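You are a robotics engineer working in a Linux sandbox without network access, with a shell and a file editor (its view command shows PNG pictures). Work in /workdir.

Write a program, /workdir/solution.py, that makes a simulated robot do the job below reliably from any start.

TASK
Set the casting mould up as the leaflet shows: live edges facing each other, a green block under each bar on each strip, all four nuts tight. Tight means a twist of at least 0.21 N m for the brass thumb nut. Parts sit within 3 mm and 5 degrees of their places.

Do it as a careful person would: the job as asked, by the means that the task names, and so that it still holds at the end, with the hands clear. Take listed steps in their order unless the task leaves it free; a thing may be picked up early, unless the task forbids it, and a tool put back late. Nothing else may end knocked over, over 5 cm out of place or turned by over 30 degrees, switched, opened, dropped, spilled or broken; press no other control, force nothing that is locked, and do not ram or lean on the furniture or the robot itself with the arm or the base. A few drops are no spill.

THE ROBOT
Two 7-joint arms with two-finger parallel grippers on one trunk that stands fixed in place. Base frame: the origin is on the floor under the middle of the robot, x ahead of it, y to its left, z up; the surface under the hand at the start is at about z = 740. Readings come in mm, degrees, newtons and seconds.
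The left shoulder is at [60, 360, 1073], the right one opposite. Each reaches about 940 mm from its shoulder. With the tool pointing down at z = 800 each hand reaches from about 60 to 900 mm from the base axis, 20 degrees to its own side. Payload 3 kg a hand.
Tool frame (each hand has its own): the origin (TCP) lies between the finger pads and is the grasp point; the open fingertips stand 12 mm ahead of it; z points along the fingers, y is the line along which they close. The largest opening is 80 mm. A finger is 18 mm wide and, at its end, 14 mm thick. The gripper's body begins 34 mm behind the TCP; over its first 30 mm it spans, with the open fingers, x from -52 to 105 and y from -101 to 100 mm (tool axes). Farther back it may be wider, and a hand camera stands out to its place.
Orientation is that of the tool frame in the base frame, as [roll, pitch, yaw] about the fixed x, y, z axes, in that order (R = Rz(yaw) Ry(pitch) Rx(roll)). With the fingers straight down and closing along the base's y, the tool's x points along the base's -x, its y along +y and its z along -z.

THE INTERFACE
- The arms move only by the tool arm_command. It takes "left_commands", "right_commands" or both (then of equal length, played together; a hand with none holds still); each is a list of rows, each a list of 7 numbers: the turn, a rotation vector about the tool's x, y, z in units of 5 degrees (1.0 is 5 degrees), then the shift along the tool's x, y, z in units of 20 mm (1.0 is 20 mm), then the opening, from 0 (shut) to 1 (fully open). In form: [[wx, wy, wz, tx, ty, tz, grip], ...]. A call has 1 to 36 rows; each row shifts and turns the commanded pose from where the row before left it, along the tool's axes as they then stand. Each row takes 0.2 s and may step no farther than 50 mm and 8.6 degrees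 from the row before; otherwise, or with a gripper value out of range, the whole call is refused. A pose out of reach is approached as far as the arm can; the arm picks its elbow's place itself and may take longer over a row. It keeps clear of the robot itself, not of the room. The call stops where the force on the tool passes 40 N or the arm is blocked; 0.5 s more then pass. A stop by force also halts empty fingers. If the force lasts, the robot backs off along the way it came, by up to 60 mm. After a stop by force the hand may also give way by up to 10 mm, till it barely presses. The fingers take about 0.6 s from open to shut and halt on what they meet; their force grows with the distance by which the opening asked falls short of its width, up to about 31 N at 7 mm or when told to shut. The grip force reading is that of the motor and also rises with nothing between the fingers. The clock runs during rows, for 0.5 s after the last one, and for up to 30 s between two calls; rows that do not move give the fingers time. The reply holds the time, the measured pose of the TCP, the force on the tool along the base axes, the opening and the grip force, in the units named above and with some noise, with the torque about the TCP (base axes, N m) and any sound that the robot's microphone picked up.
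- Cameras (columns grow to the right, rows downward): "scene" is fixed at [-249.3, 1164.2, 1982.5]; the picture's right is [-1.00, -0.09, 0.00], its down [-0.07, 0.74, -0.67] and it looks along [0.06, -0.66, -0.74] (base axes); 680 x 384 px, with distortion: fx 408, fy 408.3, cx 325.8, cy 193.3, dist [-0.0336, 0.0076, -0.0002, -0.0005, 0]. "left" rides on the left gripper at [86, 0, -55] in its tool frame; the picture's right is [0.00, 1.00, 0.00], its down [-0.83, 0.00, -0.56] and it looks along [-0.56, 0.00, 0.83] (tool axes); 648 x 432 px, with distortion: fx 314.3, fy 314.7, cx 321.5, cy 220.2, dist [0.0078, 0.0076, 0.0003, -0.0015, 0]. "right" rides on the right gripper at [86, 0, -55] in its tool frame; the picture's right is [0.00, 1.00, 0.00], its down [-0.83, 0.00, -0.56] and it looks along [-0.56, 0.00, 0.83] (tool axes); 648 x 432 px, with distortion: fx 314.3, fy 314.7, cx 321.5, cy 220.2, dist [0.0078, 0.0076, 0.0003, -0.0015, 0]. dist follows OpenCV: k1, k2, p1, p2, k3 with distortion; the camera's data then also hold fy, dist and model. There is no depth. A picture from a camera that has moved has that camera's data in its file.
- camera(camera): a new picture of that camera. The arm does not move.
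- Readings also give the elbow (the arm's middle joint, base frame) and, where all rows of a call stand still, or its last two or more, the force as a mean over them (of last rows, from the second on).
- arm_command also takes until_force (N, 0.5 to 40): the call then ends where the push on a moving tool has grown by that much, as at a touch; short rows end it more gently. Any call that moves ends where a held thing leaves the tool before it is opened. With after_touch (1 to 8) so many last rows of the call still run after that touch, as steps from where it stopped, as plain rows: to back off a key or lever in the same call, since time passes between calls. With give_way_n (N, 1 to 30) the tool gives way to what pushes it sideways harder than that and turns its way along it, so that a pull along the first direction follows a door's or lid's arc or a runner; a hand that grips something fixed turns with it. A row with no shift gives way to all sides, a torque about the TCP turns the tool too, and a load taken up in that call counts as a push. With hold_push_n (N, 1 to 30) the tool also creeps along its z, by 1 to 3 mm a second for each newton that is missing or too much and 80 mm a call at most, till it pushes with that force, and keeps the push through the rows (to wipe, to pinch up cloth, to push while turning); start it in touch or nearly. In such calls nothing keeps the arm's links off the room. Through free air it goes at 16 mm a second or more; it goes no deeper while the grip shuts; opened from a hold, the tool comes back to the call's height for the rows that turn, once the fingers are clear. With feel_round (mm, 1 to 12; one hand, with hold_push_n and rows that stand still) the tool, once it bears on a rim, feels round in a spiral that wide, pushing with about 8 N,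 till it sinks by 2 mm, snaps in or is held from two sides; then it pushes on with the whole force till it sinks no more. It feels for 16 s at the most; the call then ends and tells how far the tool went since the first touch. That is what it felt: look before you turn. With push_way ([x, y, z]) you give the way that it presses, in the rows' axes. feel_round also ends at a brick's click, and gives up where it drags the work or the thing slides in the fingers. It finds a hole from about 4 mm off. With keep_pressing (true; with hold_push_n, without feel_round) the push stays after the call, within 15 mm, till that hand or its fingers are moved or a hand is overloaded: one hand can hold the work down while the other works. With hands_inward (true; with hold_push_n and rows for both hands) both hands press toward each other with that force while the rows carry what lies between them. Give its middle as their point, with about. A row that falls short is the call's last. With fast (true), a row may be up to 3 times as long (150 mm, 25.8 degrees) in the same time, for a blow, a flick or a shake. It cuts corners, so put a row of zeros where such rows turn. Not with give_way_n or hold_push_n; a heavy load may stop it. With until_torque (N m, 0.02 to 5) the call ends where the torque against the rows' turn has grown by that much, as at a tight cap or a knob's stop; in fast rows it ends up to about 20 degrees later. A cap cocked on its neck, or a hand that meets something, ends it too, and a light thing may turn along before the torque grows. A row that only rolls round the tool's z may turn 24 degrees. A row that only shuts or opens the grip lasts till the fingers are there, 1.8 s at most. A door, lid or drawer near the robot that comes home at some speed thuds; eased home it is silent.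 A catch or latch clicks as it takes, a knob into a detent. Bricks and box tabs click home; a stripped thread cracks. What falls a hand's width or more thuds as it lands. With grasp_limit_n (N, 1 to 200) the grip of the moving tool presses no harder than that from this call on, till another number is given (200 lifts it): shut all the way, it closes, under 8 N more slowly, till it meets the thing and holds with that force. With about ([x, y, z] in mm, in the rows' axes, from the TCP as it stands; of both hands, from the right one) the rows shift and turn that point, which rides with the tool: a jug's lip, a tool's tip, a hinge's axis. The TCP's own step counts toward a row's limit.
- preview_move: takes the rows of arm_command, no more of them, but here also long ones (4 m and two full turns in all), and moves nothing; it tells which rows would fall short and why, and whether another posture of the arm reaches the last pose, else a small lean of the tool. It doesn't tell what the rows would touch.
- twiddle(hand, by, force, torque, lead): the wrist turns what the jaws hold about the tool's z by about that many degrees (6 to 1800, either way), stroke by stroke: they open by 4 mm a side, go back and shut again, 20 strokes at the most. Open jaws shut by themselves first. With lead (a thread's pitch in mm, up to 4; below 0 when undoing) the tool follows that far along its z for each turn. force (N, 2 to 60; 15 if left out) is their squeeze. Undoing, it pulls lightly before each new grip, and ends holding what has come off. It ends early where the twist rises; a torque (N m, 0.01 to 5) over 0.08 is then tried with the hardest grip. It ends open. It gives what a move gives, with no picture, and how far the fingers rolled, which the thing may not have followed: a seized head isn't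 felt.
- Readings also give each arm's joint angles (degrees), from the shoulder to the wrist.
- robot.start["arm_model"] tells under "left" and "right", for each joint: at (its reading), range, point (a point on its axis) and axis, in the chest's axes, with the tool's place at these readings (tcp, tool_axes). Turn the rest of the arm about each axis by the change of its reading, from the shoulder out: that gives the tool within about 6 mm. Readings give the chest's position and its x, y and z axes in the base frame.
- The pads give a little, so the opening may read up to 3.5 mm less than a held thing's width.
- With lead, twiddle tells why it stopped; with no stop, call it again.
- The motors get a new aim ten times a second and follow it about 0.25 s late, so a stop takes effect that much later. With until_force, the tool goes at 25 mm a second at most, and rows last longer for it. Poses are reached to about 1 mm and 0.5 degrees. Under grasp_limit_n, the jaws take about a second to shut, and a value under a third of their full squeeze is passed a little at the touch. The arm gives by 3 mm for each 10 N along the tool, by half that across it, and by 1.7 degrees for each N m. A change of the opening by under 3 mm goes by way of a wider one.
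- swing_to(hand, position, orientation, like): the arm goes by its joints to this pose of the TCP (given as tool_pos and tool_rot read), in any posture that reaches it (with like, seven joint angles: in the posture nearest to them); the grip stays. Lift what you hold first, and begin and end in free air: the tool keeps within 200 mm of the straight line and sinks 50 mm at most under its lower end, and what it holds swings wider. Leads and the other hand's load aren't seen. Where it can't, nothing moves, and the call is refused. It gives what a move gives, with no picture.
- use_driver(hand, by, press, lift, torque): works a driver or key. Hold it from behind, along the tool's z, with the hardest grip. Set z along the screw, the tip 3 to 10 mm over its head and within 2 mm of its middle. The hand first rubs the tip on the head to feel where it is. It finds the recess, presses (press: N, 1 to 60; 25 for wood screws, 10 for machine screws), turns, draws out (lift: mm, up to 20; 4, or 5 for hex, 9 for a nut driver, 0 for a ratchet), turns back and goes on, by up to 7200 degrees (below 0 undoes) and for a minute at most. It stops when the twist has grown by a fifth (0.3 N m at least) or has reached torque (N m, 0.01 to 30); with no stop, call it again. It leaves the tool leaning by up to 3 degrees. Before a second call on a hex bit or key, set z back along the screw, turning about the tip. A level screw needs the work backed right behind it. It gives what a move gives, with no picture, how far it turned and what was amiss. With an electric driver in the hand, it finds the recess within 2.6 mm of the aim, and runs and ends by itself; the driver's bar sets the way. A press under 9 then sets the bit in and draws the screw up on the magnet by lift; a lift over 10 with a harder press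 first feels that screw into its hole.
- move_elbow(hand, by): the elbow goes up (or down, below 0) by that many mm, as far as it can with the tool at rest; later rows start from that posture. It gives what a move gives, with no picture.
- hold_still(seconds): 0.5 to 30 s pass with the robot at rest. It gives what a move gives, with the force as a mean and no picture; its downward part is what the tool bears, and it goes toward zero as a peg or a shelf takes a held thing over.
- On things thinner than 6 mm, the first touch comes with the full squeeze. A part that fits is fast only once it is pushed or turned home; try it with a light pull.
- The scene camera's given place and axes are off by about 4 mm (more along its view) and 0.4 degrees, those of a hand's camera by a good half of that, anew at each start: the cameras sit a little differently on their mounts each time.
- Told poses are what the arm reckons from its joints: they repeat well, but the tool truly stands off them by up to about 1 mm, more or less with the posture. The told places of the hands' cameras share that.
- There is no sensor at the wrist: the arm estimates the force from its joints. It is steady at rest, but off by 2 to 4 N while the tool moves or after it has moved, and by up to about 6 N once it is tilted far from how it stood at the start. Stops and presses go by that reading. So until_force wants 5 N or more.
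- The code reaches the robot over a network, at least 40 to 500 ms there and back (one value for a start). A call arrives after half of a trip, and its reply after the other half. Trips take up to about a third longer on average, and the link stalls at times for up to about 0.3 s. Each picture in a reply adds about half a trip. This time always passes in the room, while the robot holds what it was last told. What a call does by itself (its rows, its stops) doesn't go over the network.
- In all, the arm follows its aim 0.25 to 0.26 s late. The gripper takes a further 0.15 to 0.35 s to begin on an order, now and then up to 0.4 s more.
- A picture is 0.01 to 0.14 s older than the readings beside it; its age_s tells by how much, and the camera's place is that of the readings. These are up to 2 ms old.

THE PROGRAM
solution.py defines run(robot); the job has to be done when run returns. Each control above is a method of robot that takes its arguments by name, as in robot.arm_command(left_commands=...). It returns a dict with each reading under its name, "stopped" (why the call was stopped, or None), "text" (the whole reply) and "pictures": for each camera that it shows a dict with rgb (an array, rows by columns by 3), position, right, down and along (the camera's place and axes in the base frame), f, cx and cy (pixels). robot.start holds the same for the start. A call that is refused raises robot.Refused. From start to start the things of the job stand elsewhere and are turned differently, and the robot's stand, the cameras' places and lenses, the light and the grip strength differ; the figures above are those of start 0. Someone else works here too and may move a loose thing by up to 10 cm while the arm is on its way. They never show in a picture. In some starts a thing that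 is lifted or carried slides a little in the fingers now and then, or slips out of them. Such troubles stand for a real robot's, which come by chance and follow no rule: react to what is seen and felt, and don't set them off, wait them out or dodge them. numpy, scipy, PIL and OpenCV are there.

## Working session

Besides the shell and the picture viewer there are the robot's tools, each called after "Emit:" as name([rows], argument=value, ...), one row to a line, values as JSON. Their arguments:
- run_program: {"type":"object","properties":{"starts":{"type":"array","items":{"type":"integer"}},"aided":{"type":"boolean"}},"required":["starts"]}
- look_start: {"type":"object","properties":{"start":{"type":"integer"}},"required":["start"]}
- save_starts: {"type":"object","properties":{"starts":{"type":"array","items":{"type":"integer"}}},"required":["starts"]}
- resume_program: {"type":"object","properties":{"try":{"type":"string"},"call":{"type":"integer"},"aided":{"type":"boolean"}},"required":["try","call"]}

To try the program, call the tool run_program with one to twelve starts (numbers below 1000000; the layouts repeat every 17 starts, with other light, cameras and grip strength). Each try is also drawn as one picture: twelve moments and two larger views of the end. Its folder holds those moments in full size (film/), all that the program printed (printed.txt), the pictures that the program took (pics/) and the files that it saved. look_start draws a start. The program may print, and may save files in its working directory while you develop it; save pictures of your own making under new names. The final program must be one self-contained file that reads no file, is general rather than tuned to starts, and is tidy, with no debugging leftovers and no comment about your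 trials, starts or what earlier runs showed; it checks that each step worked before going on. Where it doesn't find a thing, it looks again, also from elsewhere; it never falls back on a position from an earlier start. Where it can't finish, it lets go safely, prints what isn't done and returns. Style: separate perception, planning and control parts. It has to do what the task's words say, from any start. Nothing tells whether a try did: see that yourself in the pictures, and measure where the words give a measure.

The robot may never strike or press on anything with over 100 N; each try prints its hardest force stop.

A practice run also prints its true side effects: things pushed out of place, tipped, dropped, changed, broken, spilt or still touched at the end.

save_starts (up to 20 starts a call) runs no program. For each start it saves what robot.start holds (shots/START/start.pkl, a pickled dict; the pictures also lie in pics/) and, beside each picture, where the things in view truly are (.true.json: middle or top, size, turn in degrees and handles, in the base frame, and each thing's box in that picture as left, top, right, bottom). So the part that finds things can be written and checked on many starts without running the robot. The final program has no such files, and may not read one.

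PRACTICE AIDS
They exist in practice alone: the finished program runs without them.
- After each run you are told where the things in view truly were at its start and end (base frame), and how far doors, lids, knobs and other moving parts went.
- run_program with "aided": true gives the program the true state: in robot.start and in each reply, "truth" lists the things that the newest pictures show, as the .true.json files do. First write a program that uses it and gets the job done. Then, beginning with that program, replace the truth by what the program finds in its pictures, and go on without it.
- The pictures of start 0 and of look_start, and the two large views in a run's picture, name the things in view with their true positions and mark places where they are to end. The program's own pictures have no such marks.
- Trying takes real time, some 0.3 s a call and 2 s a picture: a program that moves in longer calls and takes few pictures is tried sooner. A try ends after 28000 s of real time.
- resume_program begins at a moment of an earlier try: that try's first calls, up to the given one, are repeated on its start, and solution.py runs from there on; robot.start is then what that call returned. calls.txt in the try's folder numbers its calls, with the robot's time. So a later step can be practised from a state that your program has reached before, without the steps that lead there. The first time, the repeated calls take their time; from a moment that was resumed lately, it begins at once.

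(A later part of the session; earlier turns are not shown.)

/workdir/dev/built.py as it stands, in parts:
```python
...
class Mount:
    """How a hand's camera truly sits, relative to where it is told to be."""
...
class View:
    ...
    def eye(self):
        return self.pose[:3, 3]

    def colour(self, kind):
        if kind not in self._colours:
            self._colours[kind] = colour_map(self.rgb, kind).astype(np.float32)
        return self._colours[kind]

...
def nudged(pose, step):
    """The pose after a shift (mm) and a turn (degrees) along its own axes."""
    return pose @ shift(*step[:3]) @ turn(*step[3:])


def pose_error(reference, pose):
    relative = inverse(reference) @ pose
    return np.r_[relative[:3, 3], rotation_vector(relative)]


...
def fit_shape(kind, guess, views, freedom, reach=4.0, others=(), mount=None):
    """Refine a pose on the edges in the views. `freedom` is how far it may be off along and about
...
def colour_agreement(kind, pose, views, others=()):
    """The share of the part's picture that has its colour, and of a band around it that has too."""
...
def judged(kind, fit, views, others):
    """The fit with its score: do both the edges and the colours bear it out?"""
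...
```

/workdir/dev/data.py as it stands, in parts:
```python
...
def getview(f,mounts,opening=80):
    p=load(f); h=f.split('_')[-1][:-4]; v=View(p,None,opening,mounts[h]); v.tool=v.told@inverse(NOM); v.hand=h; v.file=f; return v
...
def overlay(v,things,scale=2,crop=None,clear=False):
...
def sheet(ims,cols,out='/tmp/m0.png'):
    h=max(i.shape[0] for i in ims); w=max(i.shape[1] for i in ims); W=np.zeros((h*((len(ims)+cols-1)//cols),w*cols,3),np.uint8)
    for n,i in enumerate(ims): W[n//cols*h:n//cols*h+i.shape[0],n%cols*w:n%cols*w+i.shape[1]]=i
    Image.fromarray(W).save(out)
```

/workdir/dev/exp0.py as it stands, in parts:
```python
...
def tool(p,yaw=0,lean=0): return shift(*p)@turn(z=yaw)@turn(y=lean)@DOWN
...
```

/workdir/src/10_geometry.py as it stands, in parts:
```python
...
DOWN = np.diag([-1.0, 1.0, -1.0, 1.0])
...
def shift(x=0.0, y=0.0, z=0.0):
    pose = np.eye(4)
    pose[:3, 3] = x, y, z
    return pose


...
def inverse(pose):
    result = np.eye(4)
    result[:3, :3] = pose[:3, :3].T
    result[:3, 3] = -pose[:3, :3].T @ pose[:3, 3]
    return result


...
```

```bash
cd /workdir && cat src/70_job.py dev/log.py dev/data.py dev/build.sh dev/mont.py; git add -A . >/dev/null 2>&1; cat .gitignore; du -sh .git
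```

```text
# ======================================================================================
# The job
# ======================================================================================

MOST_TROUBLES = 14


class Job:
    def __init__(self, robot):
        self.place = Workplace(robot)
        self.scene = self.place.scene
        self.handler = Handler(self.place)
        self.part = None

    def candidates(self, slots):
        kinds = {slot.kind for slot in slots}
        return [part for part in self.scene.parts if not part.slot and part.kind in kinds]

    def advance(self, slots):
        """Bring one part to one of the slots, or to a spot from which it can go there."""
        scene = self.scene
        if not self.candidates(slots):
            self.place.look_everywhere()
        transfer = plan_next(scene, self.candidates(slots), slots)
        if not transfer:
            raise Trouble(f"there is no way to take a {slots[0].kind}")
        self.part = part = transfer.part
        for _ in range(3):
            if not self.handler.look_closely(transfer):
                print(f"a {part.kind} is not where it was")
                return self.place.find_again(part)
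            seen_from = transfer
            transfer = plan_next(scene, [part], slots, [transfer.side]) or plan_next(scene, [part], slots)
            if not transfer:
                raise Trouble(f"there is no way to take a {part.kind}")
            if transfer.side == seen_from.side:
                break
        self.handler.pick(transfer)
        if transfer.goal.slot:
            self.handler.seat(transfer)
        else:
            self.handler.put_down(self.place.arms[transfer.side], transfer.goal)

    def recover(self):
        """Get the hands free and clear after a trouble."""
        for arm in self.place.arms.values():
            if arm.load and arm.holds_width(arm.hold.width):
                self.set_aside(arm)
            elif arm.aim[2, 3] < 900:
                self.handler.let_go(arm)
            arm.load, arm.grip = None, 1.0

    def set_aside(self, arm):
        """Put the held part on a free spot or, failing that, on what is under it."""
        scene, part = self.scene, arm.load
        try:
            arm.move(within_reach(arm.side, raised(arm.aim, max(0.0, 850 - lowest(part.kind, part.pose)))), step=20.0)
            slots = [slot for step in STEPS for slot in scene.open_slots(step) if slot.kind == part.kind]
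            goal = best_goal(scene, scene.points(part), arm.side, arm.hold, staging_goals(scene, part, slots),
                             (RELEASE_PLAY,))
            if goal:
                return self.handler.put_down(arm, goal)
        except Trouble as trouble:
            print(trouble)
        if arm.holds_width(arm.hold.width):
            arm.lower(raised(arm.aim, TABLE_Z - lowest(part.kind, part.pose)))
        self.handler.let_go(arm)

    def assemble(self):
        troubles = 0
        for step in STEPS:
            checked = False
            while not checked:
                try:
                    if self.scene.open_slots(step):
                        self.advance(self.scene.open_slots(step))
                        continue
                    self.place.inspect()
                    checked = not self.scene.open_slots(step)
                    troubles += not checked
                except Trouble as trouble:
                    print(trouble)
                    troubles += 1
                    self.recover()
                if troubles > MOST_TROUBLES:
                    return

    def report(self):
        undone = [slot.kind for step in STEPS for slot in self.scene.open_slots(step)]
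        if undone:
            print("Not done, still to be placed:", ", ".join(undone))
        else:
            print("The mould is set up and all four nuts are tight.")


def run(robot):
    job = Job(robot)
    try:
        job.place.explore()
        job.assemble()
    except (Trouble, robot.Refused) as trouble:
        print(trouble)
        job.recover()
    for arm in job.place.arms.values():
        job.place.park(arm)
    job.report()

# ---- development logging ----
import time as _time, traceback as _tb
np.set_printoptions(precision=1,suppress=True,linewidth=220)
_S={'t':0.0,'n':0,'text':'','job':None}
def _p(*a): print(f"[{_S['n']}|{_S['t']:.0f}]",*a,flush=True)
class _Robot:
    def __init__(s,r): s._r=r; s.start=r.start; s.Refused=r.Refused
    def __getattr__(s,name):
        def call(**k):
            o=getattr(s._r,name)(**k); _S['n']+=1; _S['t']=o.get('t',_S['t']); _S['text']=o.get('text','')
            if 'heard' in _S['text']: _p('HEARD',[l for l in _S['text'].split('\n') if 'heard' in l])
            if name=='preview_move' and 'every row is in reach' not in _S['text']: _p('PREVIEW',_S['text'][:400])
            if name=='arm_command' and o.get('stopped') and not ('until_force' in k or 'until_torque' in k): _p('STOP',o['stopped'])
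            return o
        return call
def _wrap(owner,name,after):
    f=owner[name] if isinstance(owner,dict) else getattr(owner,name)
    def g(*a,**k):
        pre=after(None,a,k,True) ; r=f(*a,**k); after(r,a,k,pre); return r
    if isinstance(owner,dict): owner[name]=g
    else: setattr(owner,name,g)
def _post(fn): return lambda r,a,k,pre: None if pre is True else fn(r,*a,**k)
def _ps(P): return f"{P[:3,3]} h{heading(P):.1f} t{tilt(P):.1f}"
_G=globals()
_wrap(_G,'confirm',_post(lambda r,kind,g,v,o:_p(' confirm',kind,'NONE '+_ps(g) if r is None else f"{_ps(r.pose)} s{r.score:.2f} d{pose_error(g,r.pose)}")))
_wrap(_G,'fit_held',_post(lambda r,kind,g,v,o:_p(' held',kind,f"s{r.score:.2f} n{r.count} d(tool){pose_error(v.tool,r.pose)[:3]-pose_error(v.tool,g)[:3]} rot{pose_error(g,r.pose)[3:]} in tool {(inverse(v.tool)@r.pose)[:3,3]}")))
_wrap(_G,'sits_right',_post(lambda r,B,p:_p(' sits',p.kind,r,(inverse(B)@p.pose)[:3,3],f"h{heading(inverse(B)@p.pose):.1f} t{tilt(p.pose):.1f}")))
_wrap(_G,'plan_next',_post(lambda r,*a:r and _p('plan',r.part.kind,_ps(r.part.pose),r.side,f"c{r.cost:.0f} hold{r.hold.pose[:3,3]} p{r.hold.pitch:.0f} tw{twist_and_lean(r.side,r.grasp)} ->",'slot' if r.goal.slot else 'STAGE',r.goal.pose[:3,3])))
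_wrap(Scene,'move_base',lambda r,a,k,pre: a[0].base.copy() if pre is True else _p(' base',_ps(a[1]),'d',pose_error(pre,a[1])[[0,1,2,5]]))
_wrap(Workplace,'calibrate',_post(lambda r,s,arm:_p('cal',arm.side,r,_ps(s.scene.base),pose_error(np.eye(4),arm.mount.correction))))
_wrap(Workplace,'find_missing',_post(lambda r,s,*a,**k:_p('missing',dict(s.scene.missing()))))
_wrap(Arm,'lower',_post(lambda r,s,g,**k:_p(f'  lower gap {r:.1f} xy',(s.pose-g)[:2,3],'F',s.force,'T',s.torque*10,(s.stopped or '')[:40])))
_wrap(Arm,'press_along',_post(lambda r,s,g,f:_p('  press',(s.pose-g)[:3,3],'F',s.force,'T',s.torque*10,(s.stopped or '')[:60])))
_wrap(Arm,'roll',_post(lambda r,s,a,**k:k and _p(f'  roll {a:.0f} tw {s.twist:.0f} z {s.pose[2,3]:.1f} w {s.width:.1f} F',s.force,f'Tz {s.torque[2]:.2f}',(s.stopped or '')[:70])))
_wrap(Arm,'close',_post(lambda r,s,*a:a or _p(f'  close w {s.width:.1f} F',s.force)))
_run=run
def run(robot):
    try: _run(_Robot(robot))
    except Exception: _tb.print_exc(); print(_tb.format_exc()[-1500:])
    _p('END')
import sys,glob,json,os; sys.path.insert(0,'/workdir/dev')
os.environ['OMP_NUM_THREADS']='1'; os.environ['OPENBLAS_NUM_THREADS']='1'
from built import *
from vt import load
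from PIL import Image
np.set_printoptions(precision=2,suppress=True,linewidth=160)
KN={'brass thumb nut':'nut','hold-down bar':'bar','long mould wall':'long wall','short mould wall':'short wall','mould base':'base','pressure block':'block','red live-edge strip':'red strip','yellow live-edge strip':'yellow strip'}
NOM=shift(85.7,0,-54.2); NOM[:3,:3]=np.array([[0,1,0],[-0.8265,0,-0.5629],[-0.5629,0,0.8265]]).T
SURV={int(d.split('start')[1]):d for d in glob.glob('/workdir/runs/00[89]_start*')}
def getview(f,mounts,opening=80):
    p=load(f); h=f.split('_')[-1][:-4]; v=View(p,None,opening,mounts[h]); v.tool=v.told@inverse(NOM); v.hand=h; v.file=f; return v
def survey(s):
    d=SURV[s]; mounts={'left':Mount(),'right':Mount()}
    vs=[getview(f,mounts) for f in sorted(glob.glob(d+'/pics/*.png')) if 'scene' not in f and '/000' not in f]
    T=[]
    for t in json.load(open(d+'/truth.json')):
        if t['name'] in KN:
            P=shift(*t['centre'])@turn(z=t['yaw']); k=KN[t['name']]
            if k=='base': P[2,3]=758
            T.append((k,P,t['tilt']))
    return vs,mounts,T
def overlay(v,things,scale=2,crop=None,clear=False):
    im=v.pixels.copy()
    if clear: im[v.clear<0.5]=im[v.clear<0.5]//2+np.array([100,0,0],np.uint8)
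    im=cv2.resize(im,None,fx=scale,fy=scale,interpolation=cv2.INTER_CUBIC)
    for k,P in things:
        pts=visible_edges(k,P,v,[])[0]
        if len(pts):
            for u in v.project(transform(P,pts))[0]: cv2.circle(im,(int((u[0]+.5)*scale),int((u[1]+.5)*scale)),1,(255,0,255),-1)
    if crop is not None:
        u=v.project(crop[0])[0]*scale; h=int(crop[1]*scale); im=cv2.getRectSubPix(im,(2*h,2*h),(float(u[0]),float(u[1])))
    return im
def sheet(ims,cols,out='/tmp/m0.png'):
    h=max(i.shape[0] for i in ims); w=max(i.shape[1] for i in ims); W=np.zeros((h*((len(ims)+cols-1)//cols),w*cols,3),np.uint8)
    for n,i in enumerate(ims): W[n//cols*h:n//cols*h+i.shape[0],n%cols*w:n%cols*w+i.shape[1]]=i
    Image.fromarray(W).save(out)
#!/bin/bash
cd /workdir; cat src/[0-9]*.py > dev/built.py; cat dev/built.py "$@" > solution.py; python3 -m py_compile solution.py
import sys
from PIL import Image
# usage: mont.py out cols scale files...
out,cols,sc=sys.argv[1],int(sys.argv[2]),float(sys.argv[3]); f=sys.argv[4:]
ims=[Image.open(x).convert('RGB') for x in f]
w=int(max(i.width for i in ims)*sc);h=int(max(i.height for i in ims)*sc)
W=Image.new('RGB',(w*cols,h*((len(f)+cols-1)//cols)))
for i,im in enumerate(ims): W.paste(im.resize((int(im.width*sc),int(im.height*sc)),Image.LANCZOS),((i%cols)*w,(i//cols)*h))
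W.save(out)cat: .gitignore: No such file or directory
du: cannot access '.git': No such file or directory
```

```bash
cd /workdir && mkdir -p dev/bak && cp -r src dev/bak/v1 && grep -n "block" runs/019_start9/printed.txt | head -30 && python3 dev/mont.py /tmp/m0.png 2 1.2 runs/019_start9/pics/282_left.png runs/019_start9/pics/284_left.png; ls runs/019_start9 runs/019_start9/pics | head -12
```

```text
91:[194|261] plan block [355.6  52.4 751.3] h45.0 t1.2 left c4 hold[ 0.  0. 10.] p0 tw[ 1.1 -0.  -0. ] -> slot [521.3 230.6 793.5]
92:[200|268]  confirm block [355.6  51.3 750.7] h45.0 t2.2 s0.92 d[-0.7 -0.8 -0.5 -1.9  1.   0. ]
93:[200|268] plan block [355.6  51.3 750.7] h45.0 t2.2 left c4 hold[ 0.  0. 10.] p0 tw[ 1.3 -0.  -0. ] -> slot [521.3 230.6 793.5]
96:[208|280]  held block s0.68 n26 d(tool)[-9.8 -0.5  9.4] rot[-0.1 11.1  0. ] in tool [-9.4 -0.5 19. ]
98:[210|281]  held block s0.38 n20 d(tool)[-7.1 -0.2  8.6] rot[ 0.3 13.  -0. ] in tool [-16.4  -0.7  27.7]
101:a block won't go into its place
103:[218|296] plan block [404.8  76.4 751.3] h45.0 t1.4 left c4 hold[ 0.  0. 10.] p0 tw[-5.6 -0.  -0. ] -> slot [521.  230.4 793.5]
104:[224|302]  confirm block NONE [404.8  76.4 751.3] h45.0 t1.4
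105:a block is not where it was
108:[233|314] plan block [ 410.1 -119.1  760.3] h-0.0 t1.3 left c5 hold[ 0.  0. 10.] p0 tw[ 8.8 -0.  -0. ] -> slot [521.2 230.2 793.4]
109:[239|322]  confirm block [ 410.  -120.7  759.1] h-0.0 t1.9 s0.86 d[-0.1 -1.6 -1.1 -2.9  1.1  0. ]
110:[239|322] plan block [ 410.  -120.7  759.1] h-0.0 t1.9 left c5 hold[ 0.  0. 10.] p0 tw[ 8.9 -0.  -0. ] -> slot [521.2 230.2 793.4]
113:[247|334]  held block s0.68 n21 d(tool)[-1.7 -0.   1. ] rot[-0.1 -2.6 -0. ] in tool [-1.1 -0.  11.2]
115:[249|335]  held block s0.74 n26 d(tool)[-5.1 -0.5  5.7] rot[-0.2 11.7 -0. ] in tool [-6.2 -0.5 16.9]
118:a block won't go into its place
120:[257|350] plan block [553.1 -56.5 760. ] h-44.9 t0.0 left c5 hold[ 0.  0. 10.] p0 tw[-4.7 -0.  -0. ] -> slot [521.2 230.5 793.4]
121:[263|358]  confirm block [546.2 -48.1 759.2] h0.1 t10.3 s0.61 d[-10.8   1.1  -0.8  -3.1 -10.1  44.4]
122:[263|358] plan block [546.2 -48.1 759.2] h0.1 t10.3 left c9 hold[ 0.  0. 10.] p0 tw[ 45.4   0.1 -10.3] -> slot [521.2 230.5 793.4]
125:[273|371]  held block s0.53 n21 d(tool)[-0.1 -0.2 -0.6] rot[-0.  11.9  0. ] in tool [-0.4 -0.2  9. ]
127:[275|372]  held block s0.09 n10 d(tool)[ 1.3 -0.2 -1.2] rot[ 0.1 -0.7 -0. ] in tool [ 0.8 -0.4  7.8]
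128:a block is not in the fingers as it should be
130:[281|383] plan block [552.8 -56.3 760. ] h-44.7 t0.0 left c5 hold[ 0.  0. 10.] p0 tw[-4.5 -0.  -0. ] -> slot [521.2 230.7 793.4]
131:[287|390]  confirm block [551.9 -55.  758.9] h-44.7 t2.3 s0.82 d[-1.5  0.3 -1.1 -1.6 -1.7 -0. ]
132:[287|390] plan block [551.9 -55.  758.9] h-44.7 t2.3 left c5 hold[ 0.  0. 10.] p0 tw[-4.6 -0.  -0. ] -> slot [521.2 230.7 793.4]
135:[295|402]  held block s0.67 n26 d(tool)[-9.3 -0.6  8.5] rot[ 0.2 10.6 -0. ] in tool [-9.3 -0.6 17.7]
137:[297|403]  held block s0.22 n14 d(tool)[ 0.3  0.  -0.1] rot[-0.2  0.1 -0. ] in tool [-9.1 -0.6 17.6]
138:a block is not in the fingers as it should be
140:[303|414] plan block [551.7 -56.  760. ] h-89.8 t0.0 left c5 hold[ 0.  0. 10.] p0 tw[-4.5 -0.  -0. ] -> slot [521.1 230.7 793.4]
141:[309|422]  confirm block [553.  -48.7 759.2] h179.4 t2.4 s0.76 d[ -7.3   1.3  -0.8   1.8  -2.  -90.8]
142:[309|422] plan block [553.  -48.7 759.2] h179.4 t2.4 left c5 hold[ 0.  0. 10.] p0 tw[-5.9 -0.  -0. ] -> slot [521.1 230.7 793.4]
runs/019_start9:
calls.txt
film
film.png
pics
printed.txt
solution.py

runs/019_start9/pics:
000_left.json
000_left.png
000_right.json
```

View /tmp/m0.png

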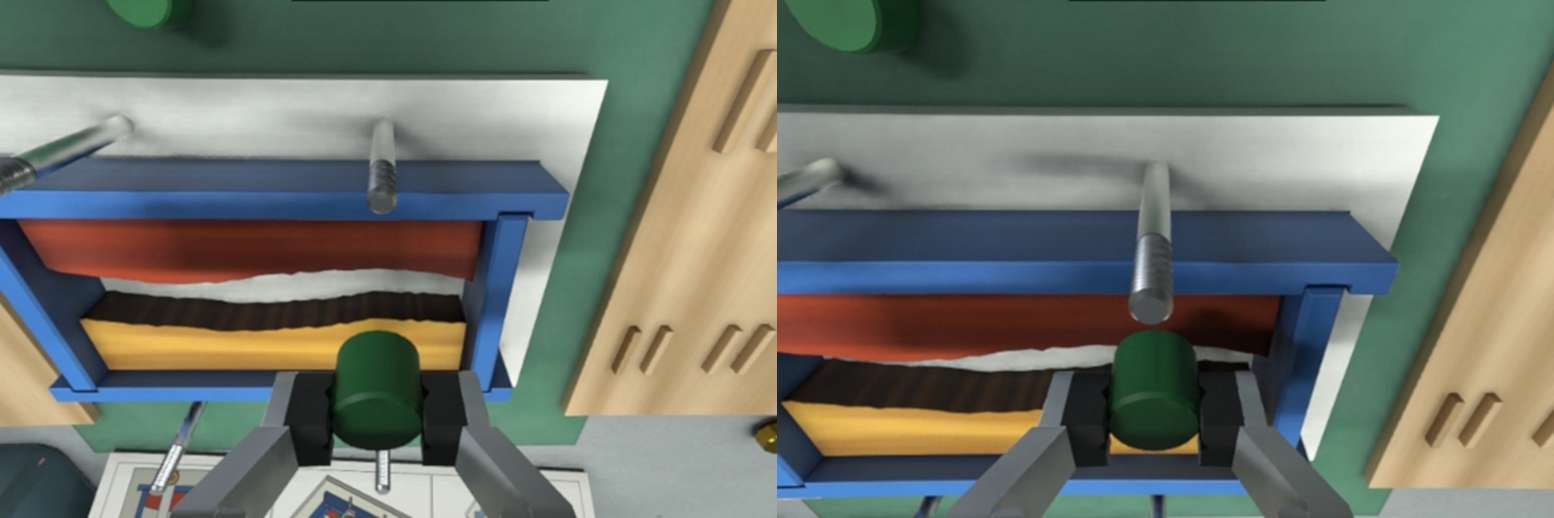

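```bash
cd /workdir && cat dev/vt.py; cat runs/019_start9/pics/282_left.json; grep -n "^cal\| cal " runs/019_start9/printed.txt; cat > dev/t5.py <<'E'
from data import *
m={'left':Mount(),'right':Mount()}
import re
for l in open('/workdir/runs/019_start9/printed.txt'):
    if '] cal ' in l:
        side=l.split()[2]; e=[float(x) for x in re.findall(r'\[([^\]|]*)\]',l)[-1].split()]
        m[side].correction=nudged(np.eye(4),np.array(e)); m[side].calibrated=True
ims=[]
for f in ('282_left','284_left'):
    v=getview(f'/workdir/runs/019_start9/pics/{f}.png',m,23.0)
    g=v.tool@shift(0,0,9.6)@DOWN
    for play in (2,6):
        fit=judged('block',fit_shape('block',g,[v],(play,.4,play,.7,1.5*play,.01),play,[]),[v],[])
        print(play,fit.score,fit.support,fit.count,colour_agreement('block',fit.pose,[v]),(inverse(v.tool)@fit.pose)[:3,3],pose_error(g,fit.pose))
    ims.append(overlay(v,[('block',g)],5,(g[:3,3],75),True))
    ims.append(overlay(v,[('block',fit.pose)],5,(g[:3,3],75),True))
    c=(v.colour('block')*255).astype(np.uint8); v.pixels=np.dstack([c,c,c]); ims.append(overlay(v,[('block',g)],5,(g[:3,3],75)))
sheet(ims,3)
E
python3 dev/t5.py
```

```text
import json,numpy as np,cv2
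from PIL import Image
def load(path):
    d=json.load(open(path.replace('.png','.json'))); d['rgb']=np.array(Image.open(path).convert('RGB')); return d
def proj(d,P):
    P=np.asarray(P,float); q=(P-np.array(d['position']))@np.array([d['right'],d['down'],d['along']]).T
    x,y=q[...,0]/q[...,2],q[...,1]/q[...,2]; k1,k2,p1,p2,k3=d['dist']; r=x*x+y*y; s=1+k1*r+k2*r*r+k3*r**3
    return np.stack([d['f']*(x*s+2*p1*x*y+p2*(r+2*x*x))+d['cx'],d['fy']*(y*s+p1*(r+2*y*y)+2*p2*x*y)+d['cy']],-1)
def rect(d,c,yaw,z,half,res):
    a=np.radians(yaw); ex=np.array([np.cos(a),np.sin(a),0]); ey=np.array([-np.sin(a),np.cos(a),0])
    u=np.arange(-half[0],half[0]+1e-6,res); v=np.arange(half[1],-half[1]-1e-6,-res)
    P=np.array([c[0],c[1],z])+u[None,:,None]*ex+v[:,None,None]*ey
    m=proj(d,P).astype(np.float32)
    return cv2.remap(d['rgb'],m[...,0],m[...,1],cv2.INTER_CUBIC)
{"position": [436.6, 232.4, 923.8], "right": [0.029, 0.9995, -0.0031], "down": [0.827, -0.0222, 0.5618], "along": [0.5615, -0.0189, -0.8273], "f": 314.3, "cx": 321.5, "cy": 220.2, "fy": 314.7, "dist": [0.0078, 0.0076, 0.0003, -0.0015, 0], "model": "radial", "age_s": 0.104}1:[37|36] cal right True [552.7 176.3 757.8] h-91.6 t0.0 [-0.1  1.2  1.2  0.1 -0.1 -0.4]
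2:[48|52] cal left True [553.1 174.6 758.4] h-91.8 t0.0 [ 2.3  0.2 -1.5 -0.   0.1  0. ]
2 0.6060606060606061 0.6060606060606061 19 (np.float64(0.8636654293805658), np.float64(0.0)) [-0.75  0.14 11.28] [ 0.75  0.14 -1.68 -0.2   2.35  0.  ]
6 0.7067781957808977 0.7628205128205128 28 (np.float64(0.9614146478013029), np.float64(0.07346723914436941)) [-7.74 -0.14 18.84] [ 7.74 -0.14 -9.24 -0.42 10.02  0.  ]
2 0.5255474452554745 0.5255474452554745 18 (np.float64(0.8412854256005717), np.float64(0.0)) [ 0.66  0.2  10.04] [-0.66  0.2  -0.44  0.01  1.84  0.  ]
6 0.786372722421105 0.8013245033112583 29 (np.float64(0.9525521270101618), np.float64(0.0186588340034144)) [-6.1  -0.05 17.38] [ 6.1  -0.05 -7.78 -0.29  9.21 -0.  ]
```

View /tmp/m0.png

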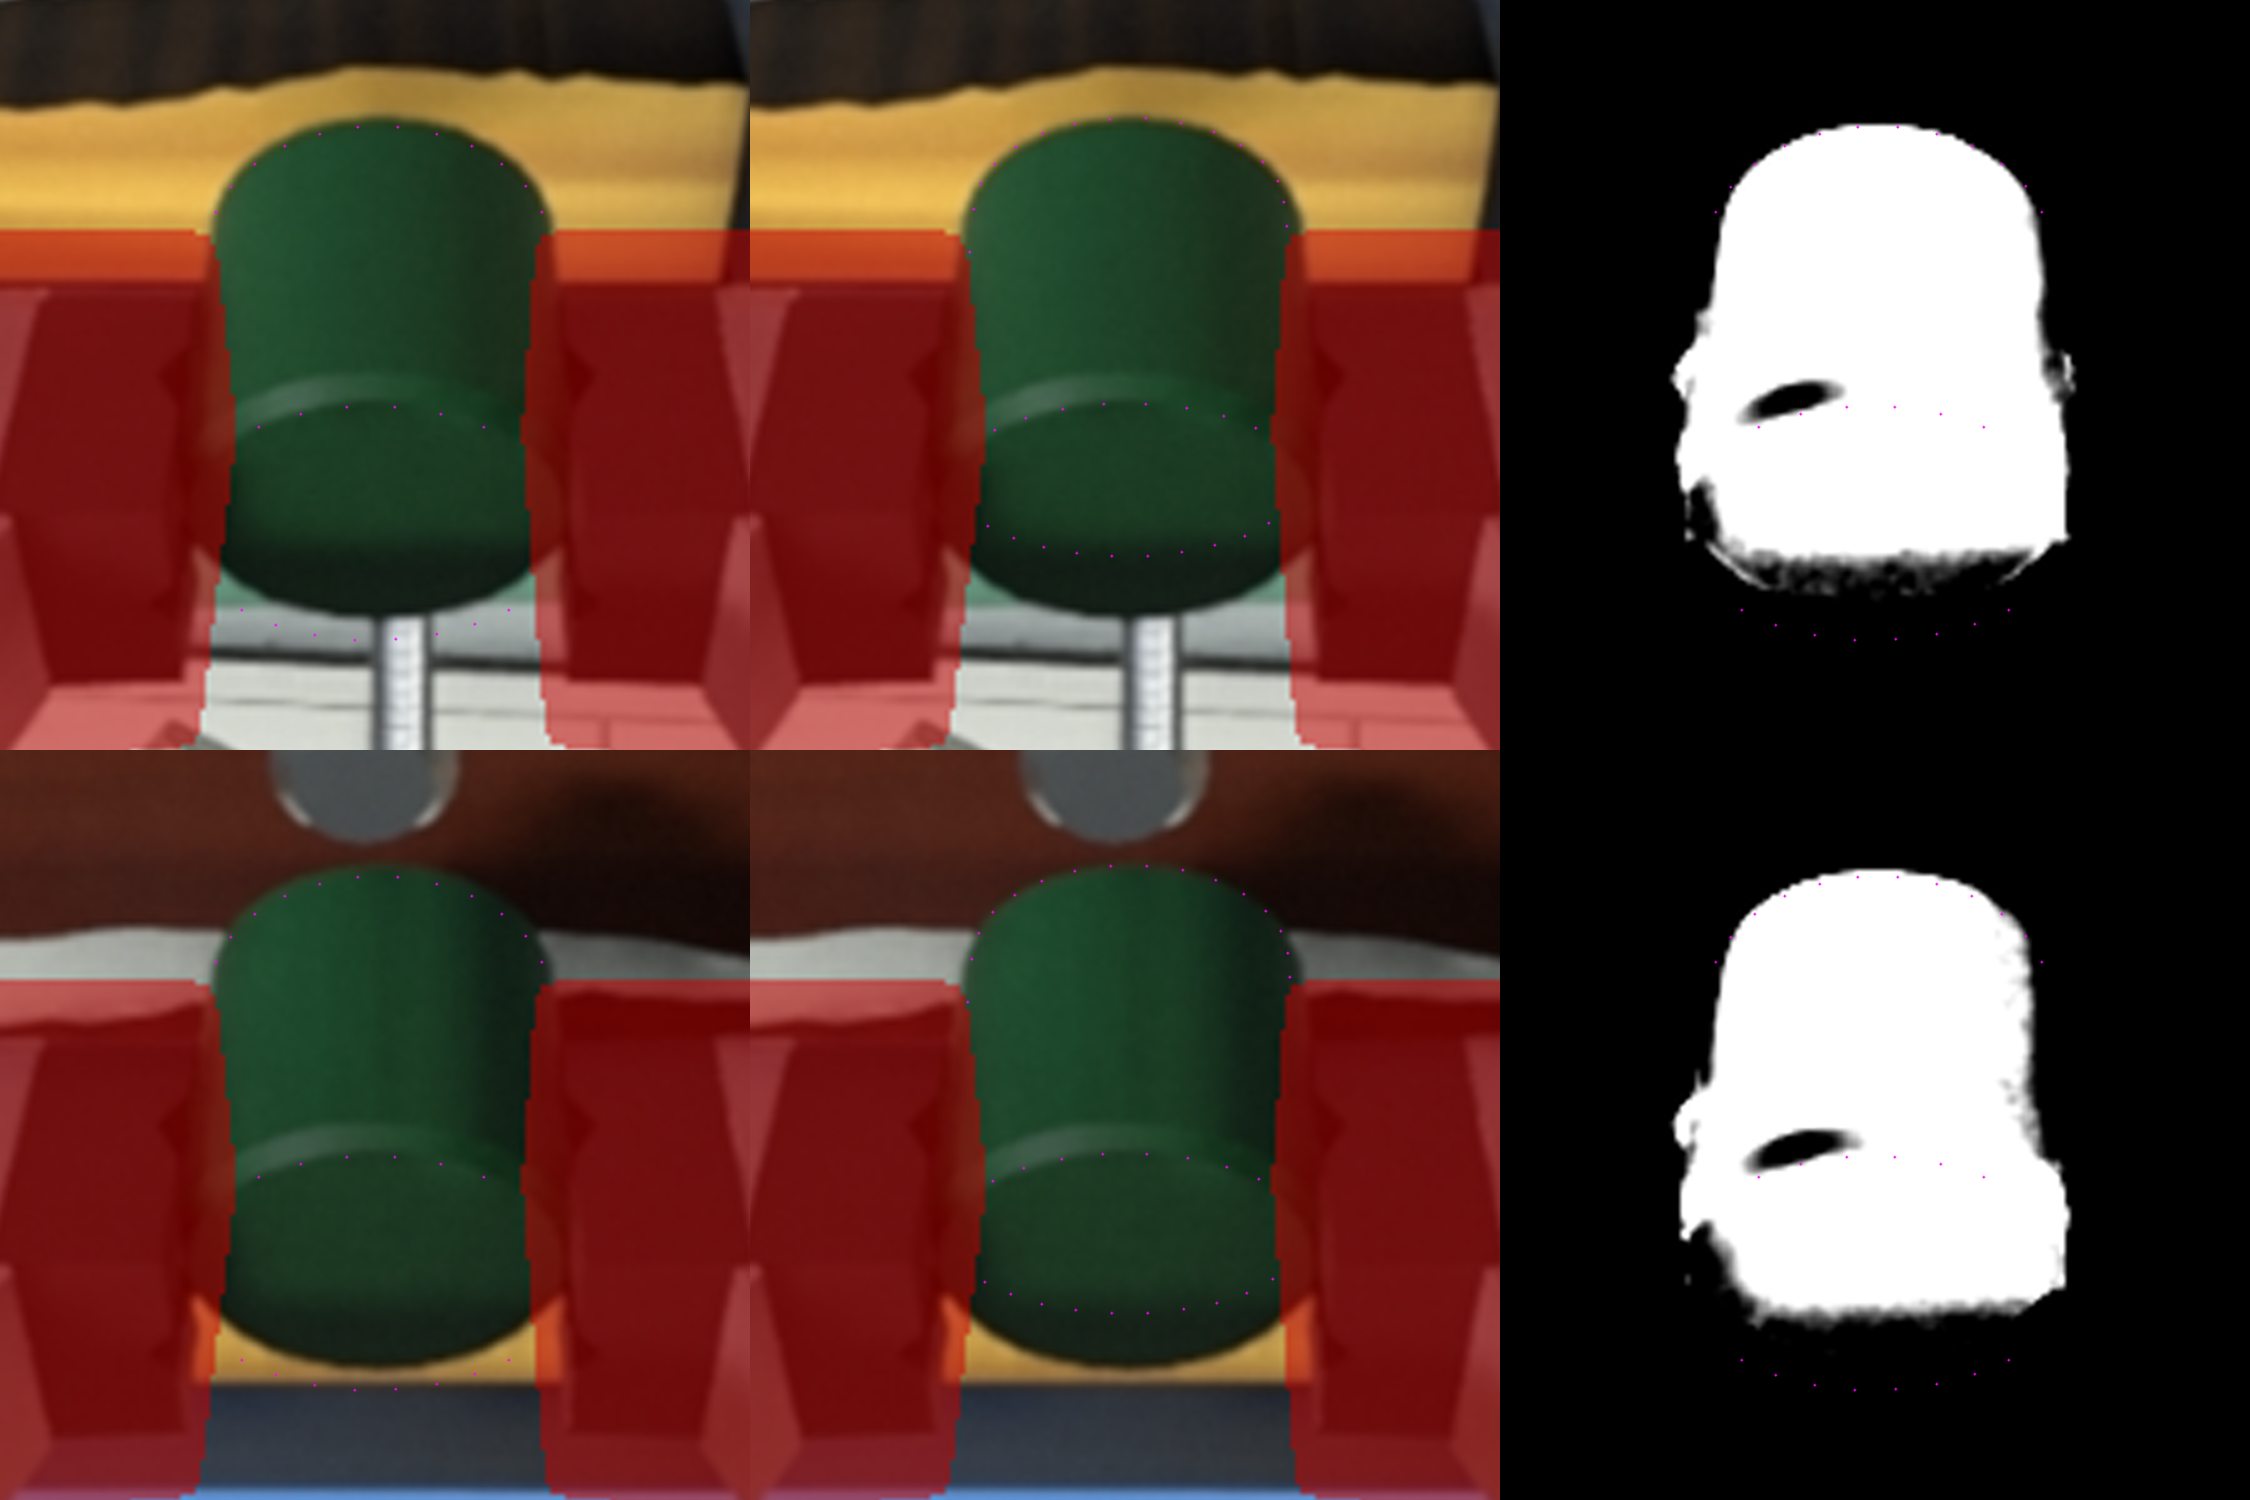

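```bash
cd /workdir && for s in 1 2 3 9; do echo == $s; grep " held \|HEARD" runs/019_start$s/printed.txt | grep -v block | cut -c1-140| head -16; done
```

```text
== 1
[62|86]  held red strip s0.82 n29 d(tool)[-0.3 -0.1  1.5] rot[-0.  -0.  -0.8] in tool [-0.4  1.5  6.4]
[64|88]  held red strip s0.80 n28 d(tool)[ 0.   0.1 -0.1] rot[ 0.  -0.3 -0.1] in tool [-0.4  1.5  6.3]
== 2
[64|91]  held red strip s0.55 n23 d(tool)[0.6 0.  0.4] rot[ 0.1  0.8 -1.3] in tool [ 0.8 -1.6 10. ]
[66|93]  held red strip s0.60 n26 d(tool)[ 0.9  0.  -0. ] rot[ 0.1 -0.2 -0.1] in tool [ 1.7 -1.6 10. ]
[83|117] STOP stopped in row 9 (right hand): the held thing left the tool; the commanded pose is now the measured one
the right arm was stopped: stopped in row 9 (right hand): the held thing left the tool; the commanded pose is now the measured one
[114|158]  held yellow strip s0.78 n21 d(tool)[-0.9  0.5  0.7] rot[ 0.1 -0.6 -0.8] in tool [12.9  3.4  5.9]
[116|160]  held yellow strip s0.70 n19 d(tool)[-0.2  0.3 -0.1] rot[-0.   0.1  0. ] in tool [12.7  3.7  5.8]
[140|187]  held red strip s0.57 n25 d(tool)[ 1.7 -0.1  1.2] rot[ 0.1  0.2 -1.5] in tool [ 1.4 -1.7 11.2]
[142|188]  held red strip s0.68 n30 d(tool)[-0.4  0.6 -0.1] rot[ 0.2  0.  -0. ] in tool [ 1.  -1.1 11.1]
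[168|221]  held long wall s0.69 n20 d(tool)[-0.   0.5  1.8] rot[ 0.5  0.2 -0.3] in tool [ 0.4  0.4 25.3]
[170|223]  held long wall s0.73 n22 d(tool)[-0.   0.1 -0.9] rot[ 0.1  0.1 -0. ] in tool [ 0.4  0.5 24.5]
[190|249]  held long wall s0.70 n23 d(tool)[0.1 0.5 0.8] rot[-0.9 -0.  -0.2] in tool [ 0.7  0.3 25. ]
[192|251]  held long wall s0.70 n23 d(tool)[ 0.1 -0.1  0.5] rot[-0.1  0.2  0. ] in tool [ 0.8  0.2 25.5]
[223|290]  held short wall s0.85 n33 d(tool)[-0.  -0.2 -1.4] rot[-1.5 -1.2  0.2] in tool [-0.3 -0.3 21.8]
[225|291]  held short wall s0.84 n34 d(tool)[ 0.  -0.1  0.9] rot[ 1.4 -0.3 -0.2] in tool [-0.2 -0.5 22.7]
[243|319]  held short wall s0.82 n37 d(tool)[ 0.4 -0.2 -1.4] rot[ 0.3 -0.4  0.2] in tool [ 0.4 -0.4 21.4]
[245|320]  held short wall s0.85 n37 d(tool)[-0.2  0.  -0.3] rot[ 0.  -0.3 -0. ] in tool [ 0.2 -0.3 21.1]
== 3
[62|88]  held red strip s0.74 n24 d(tool)[1.5 0.9 1.3] rot[ 0.1  0.2 -0.6] in tool [2.  2.5 6.5]
[64|90]  held red strip s0.65 n24 d(tool)[2.1 0.  0.2] rot[ 0.  -0.8 -0.2] in tool [4.1 2.5 6.7]
[82|116]  held yellow strip s0.72 n35 d(tool)[ 1.3  0.3 -0.1] rot[ 0.1  0.2 -0.1] in tool [-12.2  -2.6   4.4]
[84|118]  held yellow strip s0.59 n30 d(tool)[ 0.3 -0.3  0.1] rot[-0.   0.1  0. ] in tool [-11.9  -2.9   4.5]
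[108|145]  held red strip s0.74 n26 d(tool)[-0.6  0.9  1.5] rot[-0.   0.2 -0.6] in tool [-0.4  2.5 11.8]
[110|146]  held red strip s0.73 n25 d(tool)[-1.   0.1  0.1] rot[-0.   0.1 -0. ] in tool [-1.4  2.7 11.9]
[134|175]  held long wall s0.73 n24 d(tool)[-0.   0.6  0.8] rot[0.7 0.4 0.1] in tool [ 0.3  0.6 24.1]
[136|176]  held long wall s0.71 n22 d(tool)[-0.2 -0.1 -0.5] rot[-0.2 -0.   0. ] in tool [ 0.1  0.5 23.6]
[169|222]  held long wall s0.74 n23 d(tool)[-0.1  0.2  1. ] rot[-0.2 -0.5  0. ] in tool [ 1.   0.3 24.1]
[171|224]  held long wall s0.75 n27 d(tool)[0.1 0.3 0.2] rot[-0.5  0.2 -0. ] in tool [ 1.1  0.6 24.4]
[201|260]  held long wall s0.68 n23 d(tool)[-0.   0.5  1.6] rot[-0.5 -0.5 -0.2] in tool [ 0.   0.6 24.2]
[203|262]  held long wall s0.75 n24 d(tool)[-0.2 -0.1 -0.2] rot[0.2 0.3 0.1] in tool [-0.1  0.4 24.1]
[229|293]  held short wall s0.84 n36 d(tool)[-0.1  0.6 -1.1] rot[-0.6 -1.2 -0.3] in tool [ 0.4  0.6 21.4]
[231|295]  held short wall s0.86 n35 d(tool)[ 0.2 -0.3 -0.5] rot[-0.1  0.   0. ] in tool [ 0.5  0.2 20.9]
[251|327]  held short wall s0.77 n29 d(tool)[ 0.6 -0.3 -0.4] rot[0.7 1.7 0.4] in tool [-14.2  -0.3  22. ]
[253|328]  held short wall s0.84 n30 d(tool)[-0.5  0.  -0.1] rot[ 0.   0.1 -0.1] in tool [-14.7  -0.3  22. ]
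== 9
[62|88]  held red strip s0.84 n31 d(tool)[-0.4  0.7  1.5] rot[-0.  -0.  -0.5] in tool [-0.1  2.4 12. ]
[64|90]  held red strip s0.75 n27 d(tool)[-0.1  0.2 -0.6] rot[-0.  -0.1  0. ] in tool [-0.2  2.6 11.5]
[82|116]  held yellow strip s0.65 n26 d(tool)[-0.7  0.3 -1.6] rot[-0.1 -0.2 -0.7] in tool [-15.3  -2.6   4.2]
[84|118]  held yellow strip s0.66 n26 d(tool)[ 0.1 -0.1  0.5] rot[-0.   0.1  0.2] in tool [-15.2  -2.8   4.6]
[108|147]  held long wall s0.68 n25 d(tool)[0.1 0.4 1.9] rot[ 0.2  0.4 -0.1] in tool [ 0.6  0.4 24.6]
[110|148]  held long wall s0.62 n23 d(tool)[-0.   0.1 -0.9] rot[ 0.1 -0.9  0.1] in tool [ 0.5  0.5 23.7]
[133|180]  held long wall s0.76 n25 d(tool)[-0.   0.4  1.1] rot[-0.4  0.1 -0. ] in tool [-0.2  0.4 23.7]
[135|182]  held long wall s0.73 n24 d(tool)[ 0.1 -0.2 -0.3] rot[ 0.2  0.1 -0. ] in tool [-0.1  0.2 23.4]
[162|214]  held short wall s0.73 n40 d(tool)[-0.4 -0.  -0. ] rot[ 1.4 -0.4 -0.2] in tool [ 0.5  0.  22.5]
[164|216]  held short wall s0.73 n37 d(tool)[ 0.   0.3 -0.4] rot[0.1 0.2 0. ] in tool [ 0.5  0.3 22.1]
[182|243]  held short wall s0.79 n41 d(tool)[-0.6  0.3 -0.1] rot[1.9 0.  0.1] in tool [-0.4  0.4 23.2]
[184|245]  held short wall s0.89 n38 d(tool)[-0.2 -0.1 -1.3] rot[ 0.1 -1.1  0.1] in tool [-0.6  0.3 21.9]
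```

```bash
cd /workdir && grep -n -m1 "fell short" runs/019_start3/printed.txt; n=$(grep -n -m1 "fell short" runs/019_start3/printed.txt | cut -d: -f1); sed -n "$((n-14)),$((n+6))p" runs/019_start3/printed.txt | cut -c1-330; head -5 runs/019_start3/calls.txt | cut -c1-300
```

```text
222:the left arm fell short
[386|513]  confirm block [374.6  87.3 750. ] h-45.0 t2.1 s0.90 d[-8.4  1.1 -1.   0.8 -1.9  0. ]
[386|513] plan block [374.6  87.3 750. ] h-45.0 t2.1 left c5 hold[ 0.  0. 10.] p0 tw[40.9 -0.  -0. ] -> slot [493.1  82.6 792.6]
[389|518]   lower gap 0.0 xy [0.  0.1] F [ 1.6 -0.5  2.2] T [ 1.8 -0.4  1.1] 
[390|520]   close w 23.0 F [ 1.5 -0.5  2.4]
[394|523]  held block s0.66 n27 d(tool)[-9.1  0.6  7.9] rot[-0.5  9.8  0. ] in tool [-9.   0.5 18. ]
[394|523]  base [528.1  28.6 757.7] h-88.8 t0.2 d [-0.3  0.2  0.   0. ]
[396|525]  held block s0.52 n21 d(tool)[-8.   0.2  8.6] rot[-0.1 15.2 -0. ] in tool [-17.1   0.8  26.6]
[396|525]  base [528.   28.4 757.7] h-88.8 t0.2 d [ 0.3 -0.1 -0.  -0. ]
[398|528]   lower gap 8.2 xy [-0.5 -0.6] F [ 0.7 -1.   2.6] T [3.2 2.  2.1] stopped in row 8 (left hand): the force 
a block won't go into its place
[402|538]   lower gap 28.3 xy [-0.2  1.8] F [ 1.9 -1.2  2.2] T [3.2 1.8 1.8] 
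[404|540] plan block [379.9 121.7 751. ] h-67.4 t0.0 left c5 hold[ 0.  0. 10.] p0 tw[14.3 -0.  -0. ] -> slot [493.1  82.6 792.6]
[492|650] PREVIEW left hand would fall short: row 10 (row 10: joint 2, 7 at its end (1 is at the shoulder); short by 3.0 mm and 14.0 degrees; another posture of the arm reaches the last pose)
[499|658] PREVIEW left hand would fall short: row 5 (row 5: joint 1, 7 at its end (1 is at the shoulder); short by 4.0 mm and 19.0 degrees; another posture of the arm reaches the last pose)
the left arm fell short
[513|677] plan block [379.9 121.7 751. ] h-67.4 t0.0 left c5 hold[ 0.  0. 10.] p0 tw[14.3 -0.  -0. ] -> slot [493.1  82.6 792.6]
the left arm fell short
[620|815] plan block [379.9 121.7 751. ] h-67.4 t0.0 left c5 hold[ 0.  0. 10.] p0 tw[14.3 -0.  -0. ] -> slot [493.1  82.6 792.6]
the left arm fell short
[727|951] plan block [379.9 121.7 751. ] h-67.4 t0.0 left c5 hold[ 0.  0. 10.] p0 tw[14.3 -0.  -0. ] -> slot [493.1  82.6 792.6]
the left arm fell short
1 0.1 s preview_move
2 3.3 s arm_command
3 3.4 s preview_move
4 5.4 s arm_command
5 5.5 s camera
```

```bash
cd /workdir && sed -n 396,412p runs/019_start3/calls.txt; cat > solution.py <<'E'
def run(robot):
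    print(robot.start.get('text'))
    for k in robot.start:
        if k.startswith('left'): print(k, robot.start[k])
    r=robot.arm_command(left_commands=[[0,0,0,0,0,0,0]])
    print(r['text'])
    print(robot.start.get('arm_model',{}).get('left'))
E
```

```text
396 525.1 s camera
397 526.2 s arm_command
398 528.3 s arm_command
399 529.7 s arm_command
400 532.1 s preview_move
401 536.9 s arm_command
402 537.7 s arm_command
403 538.9 s arm_command
404 540.1 s arm_command
405 542.5 s preview_move
406 546.3 s arm_command
407 546.4 s preview_move
408 548.2 s arm_command
409 548.3 s preview_move
410 550.5 s arm_command
411 550.7 s preview_move
412 554.1 s arm_command
```

Emit:
resume_program(try="019_start3", call=402)

```text
start 3: the program ran to its end; ended at 539 s after 1 calls; force stops 0; side effects: mould block0 is still touched; picture: runs/020_start3/film.png
truly, at the start (base frame, mm): mould base middle [528.0, 27.0, 787.0], turned -89.0 degrees; long mould wall middle [500.0, 245.0, 770.0], turned -180.0 degrees; short mould wall middle [356.0, 107.0, 761.0], turned 165.0 degrees; red live-edge strip middle [540.0, -178.0, 761.0], turned -180.0 degrees; hold-down bar middle [540.0, -317.0, 755.0], turned -180.0 degrees; long mould wall middle [500.0, 305.0, 770.0], turned 0.0 degrees; short mould wall middle [317.0, 381.0, 761.0], turned -87.0 degrees; yellow live-edge strip middle [532.0, -264.0, 761.0], turned -3.0 degrees; hold-down bar middle [540.0, -375.0, 755.0], turned -180.0 degrees; pressure block middle [341.0, 35.0, 751.0], turned -86.0 degrees; pressure block middle [396.0, -118.0, 751.0], turned -89.0 degrees; pressure block middle [355.0, -242.0, 760.0], turned -160.0 degrees; pressure block middle [334.0, -14.0, 751.0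], turned -82.0 degrees; brass thumb nut middle [381.0, 463.0, 752.0], turned -119.0 degrees; brass thumb nut middle [709.0, 434.0, 747.0], turned -128.0 degrees; brass thumb nut middle [587.0, 411.0, 756.0], turned -143.0 degrees
truly, at the end (base frame, mm): mould base middle [528.0, 27.0, 787.0], turned -89.0 degrees; long mould wall middle [471.0, 26.0, 773.0], turned 91.0 degrees; short mould wall middle [526.0, 133.0, 773.0], turned -179.0 degrees; red live-edge strip middle [498.0, 27.0, 770.0], turned 91.0 degrees; hold-down bar middle [540.0, -317.0, 755.0], turned -180.0 degrees; long mould wall middle [583.0, 28.0, 773.0], turned -89.0 degrees; short mould wall middle [530.0, -79.0, 773.0], turned -179.0 degrees; yellow live-edge strip middle [558.0, 27.0, 770.0], turned -89.0 degrees; hold-down bar middle [540.0, -375.0, 755.0], turned -180.0 degrees; pressure block middle [371.0, 142.0, 785.0], turned -58.0 degrees; pressure block middle [562.0, -27.0, 793.0], turned -154.0 degrees; pressure block middle [494.0, -28.0, 793.0], turned 134.0 degrees; pressure block middle [552.0, 82.0, 793.0], turned 9.0 degrees; brass thumb nut middle [381.0, 463.0, 752.0], turned -119.0 degrees; brass thumb nut middle [709.0, 434.0, 747.0], turned -128.0 degrees; brass thumb nut middle [587.0, 411.0, 756.0], turned -143.0 degrees
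 (1 is at the shoulder); short by 6.0 mm and 1.0 degrees)
right_tool_pos: [399.5, -519.5, 1079.8]
right_tool_rot: [180.0, 0.0, 179.9]
right_force: [-0.3, -0.2, -0.1]
right_torque: [0.18, -0.05, -0.18]
right_width: 80.0
right_grasp_force: 0.0
right_joint angles: [-25.5, -31.2, 0.3, 147.9, 0.1, 63.3, -25.2]
right_elbow: [-23.9, -319.9, 1386.0]
left joints allow a turn about the tool's z of: [0.0, -320.0]
chest position: [0.2, 0.0, 1073.1]
chest axes: [[1.0, 0.0, 0.0], [0.0, 1.0, 0.0], [0.0, 0.0, 1.0]]
left_tool_pos [368.8, 146.0, 793.3]
left_tool_rot [179.2, 25.6, 112.3]
left_force [1.9, -1.2, 2.2]
left_torque [0.32, 0.18, 0.18]
left_width 23.0
left_grasp_force 26.9
left_joint angles [163.8, -25.0, -135.5, 142.4, 163.5, 0.1, -208.5]
left_elbow [256.0, 357.0, 1335.1]
left hand out of reach, approached as far as the arm can row 1 (row 1: joint 1, 5, 7 at its end (1 is at the shoulder); short by 6.0 mm and 1.0 degrees)
left joints allow a turn about the tool's z of [0.0, -320.0]
t: 538.5
left_tool_pos: [368.8, 146.0, 793.3]
left_tool_rot: [179.2, 25.6, 112.3]
left_force: [2.0, -1.1, 2.3]
left_mean force: [1.84, -1.18, 2.2]
left_torque: [0.3, 0.17, 0.16]
left_width: 23.0
left_grasp_force: 27.1
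left_joint angles: [163.8, -25.0, -135.5, 142.4, 163.5, 0.1, -208.5]
left_elbow: [256.0, 357.0, 1335.1]
right_tool_pos: [399.5, -519.5, 1079.8]
right_tool_rot: [180.0, 0.0, 179.9]
right_force: [-0.4, -0.4, 0.0]
right_mean force: [-0.27, -0.35, -0.08]
right_torque: [0.18, -0.04, -0.2]
right_width: 80.0
right_grasp_force: 0.2
right_joint angles: [-25.5, -31.2, 0.3, 147.9, 0.1, 63.3, -25.2]
right_elbow: [-23.9, -319.9, 1386.0]
left joints allow a turn about the tool's z of: [0.0, -320.0]
chest position: [0.2, 0.0, 1073.1]
chest axes: [[1.0, 0.0, 0.0], [0.0, 1.0, 0.0], [0.0, 0.0, 1.0]]
{'at': [3.87, -22.69, 3.82, 150.83, 1.84, 51.83, 6.26], 'range': [[-164.0, 164.0], [-99.0, 99.0], [-164.0, 164.0], [6.0, 174.0], [-164.0, 164.0], [-33.0, 179.0], [-209.0, 119.0]], 'point': [[60.0, 360.0, 0.0], [60.0, 360.0, 0.0], [-61.6, 368.2, 291.5], [13.8, 357.6, 323.3], [364.3, 316.6, 150.8], [364.3, 316.6, 150.8], [451.7, 307.1, 43.8]], 'axis': [[0.0, 0.0, -1.0], [0.0674, 0.9977, 0.0], [0.3848, -0.026, -0.9226], [0.1285, 0.9914, 0.0257], [-0.7815, 0.0853, 0.618], [0.1088, 0.9941, 0.0004], [0.0001, -0.0004, 1.0]], 'slides': [False, False, False, False, False, False, False], 'tcp': [451.7, 307.1, -56.2], 'tool_axes': [[-1.0, -0.0002, 0.0001], [-0.0002, 1.0, 0.0004], [-0.0001, 0.0004, -1.0]]}
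```

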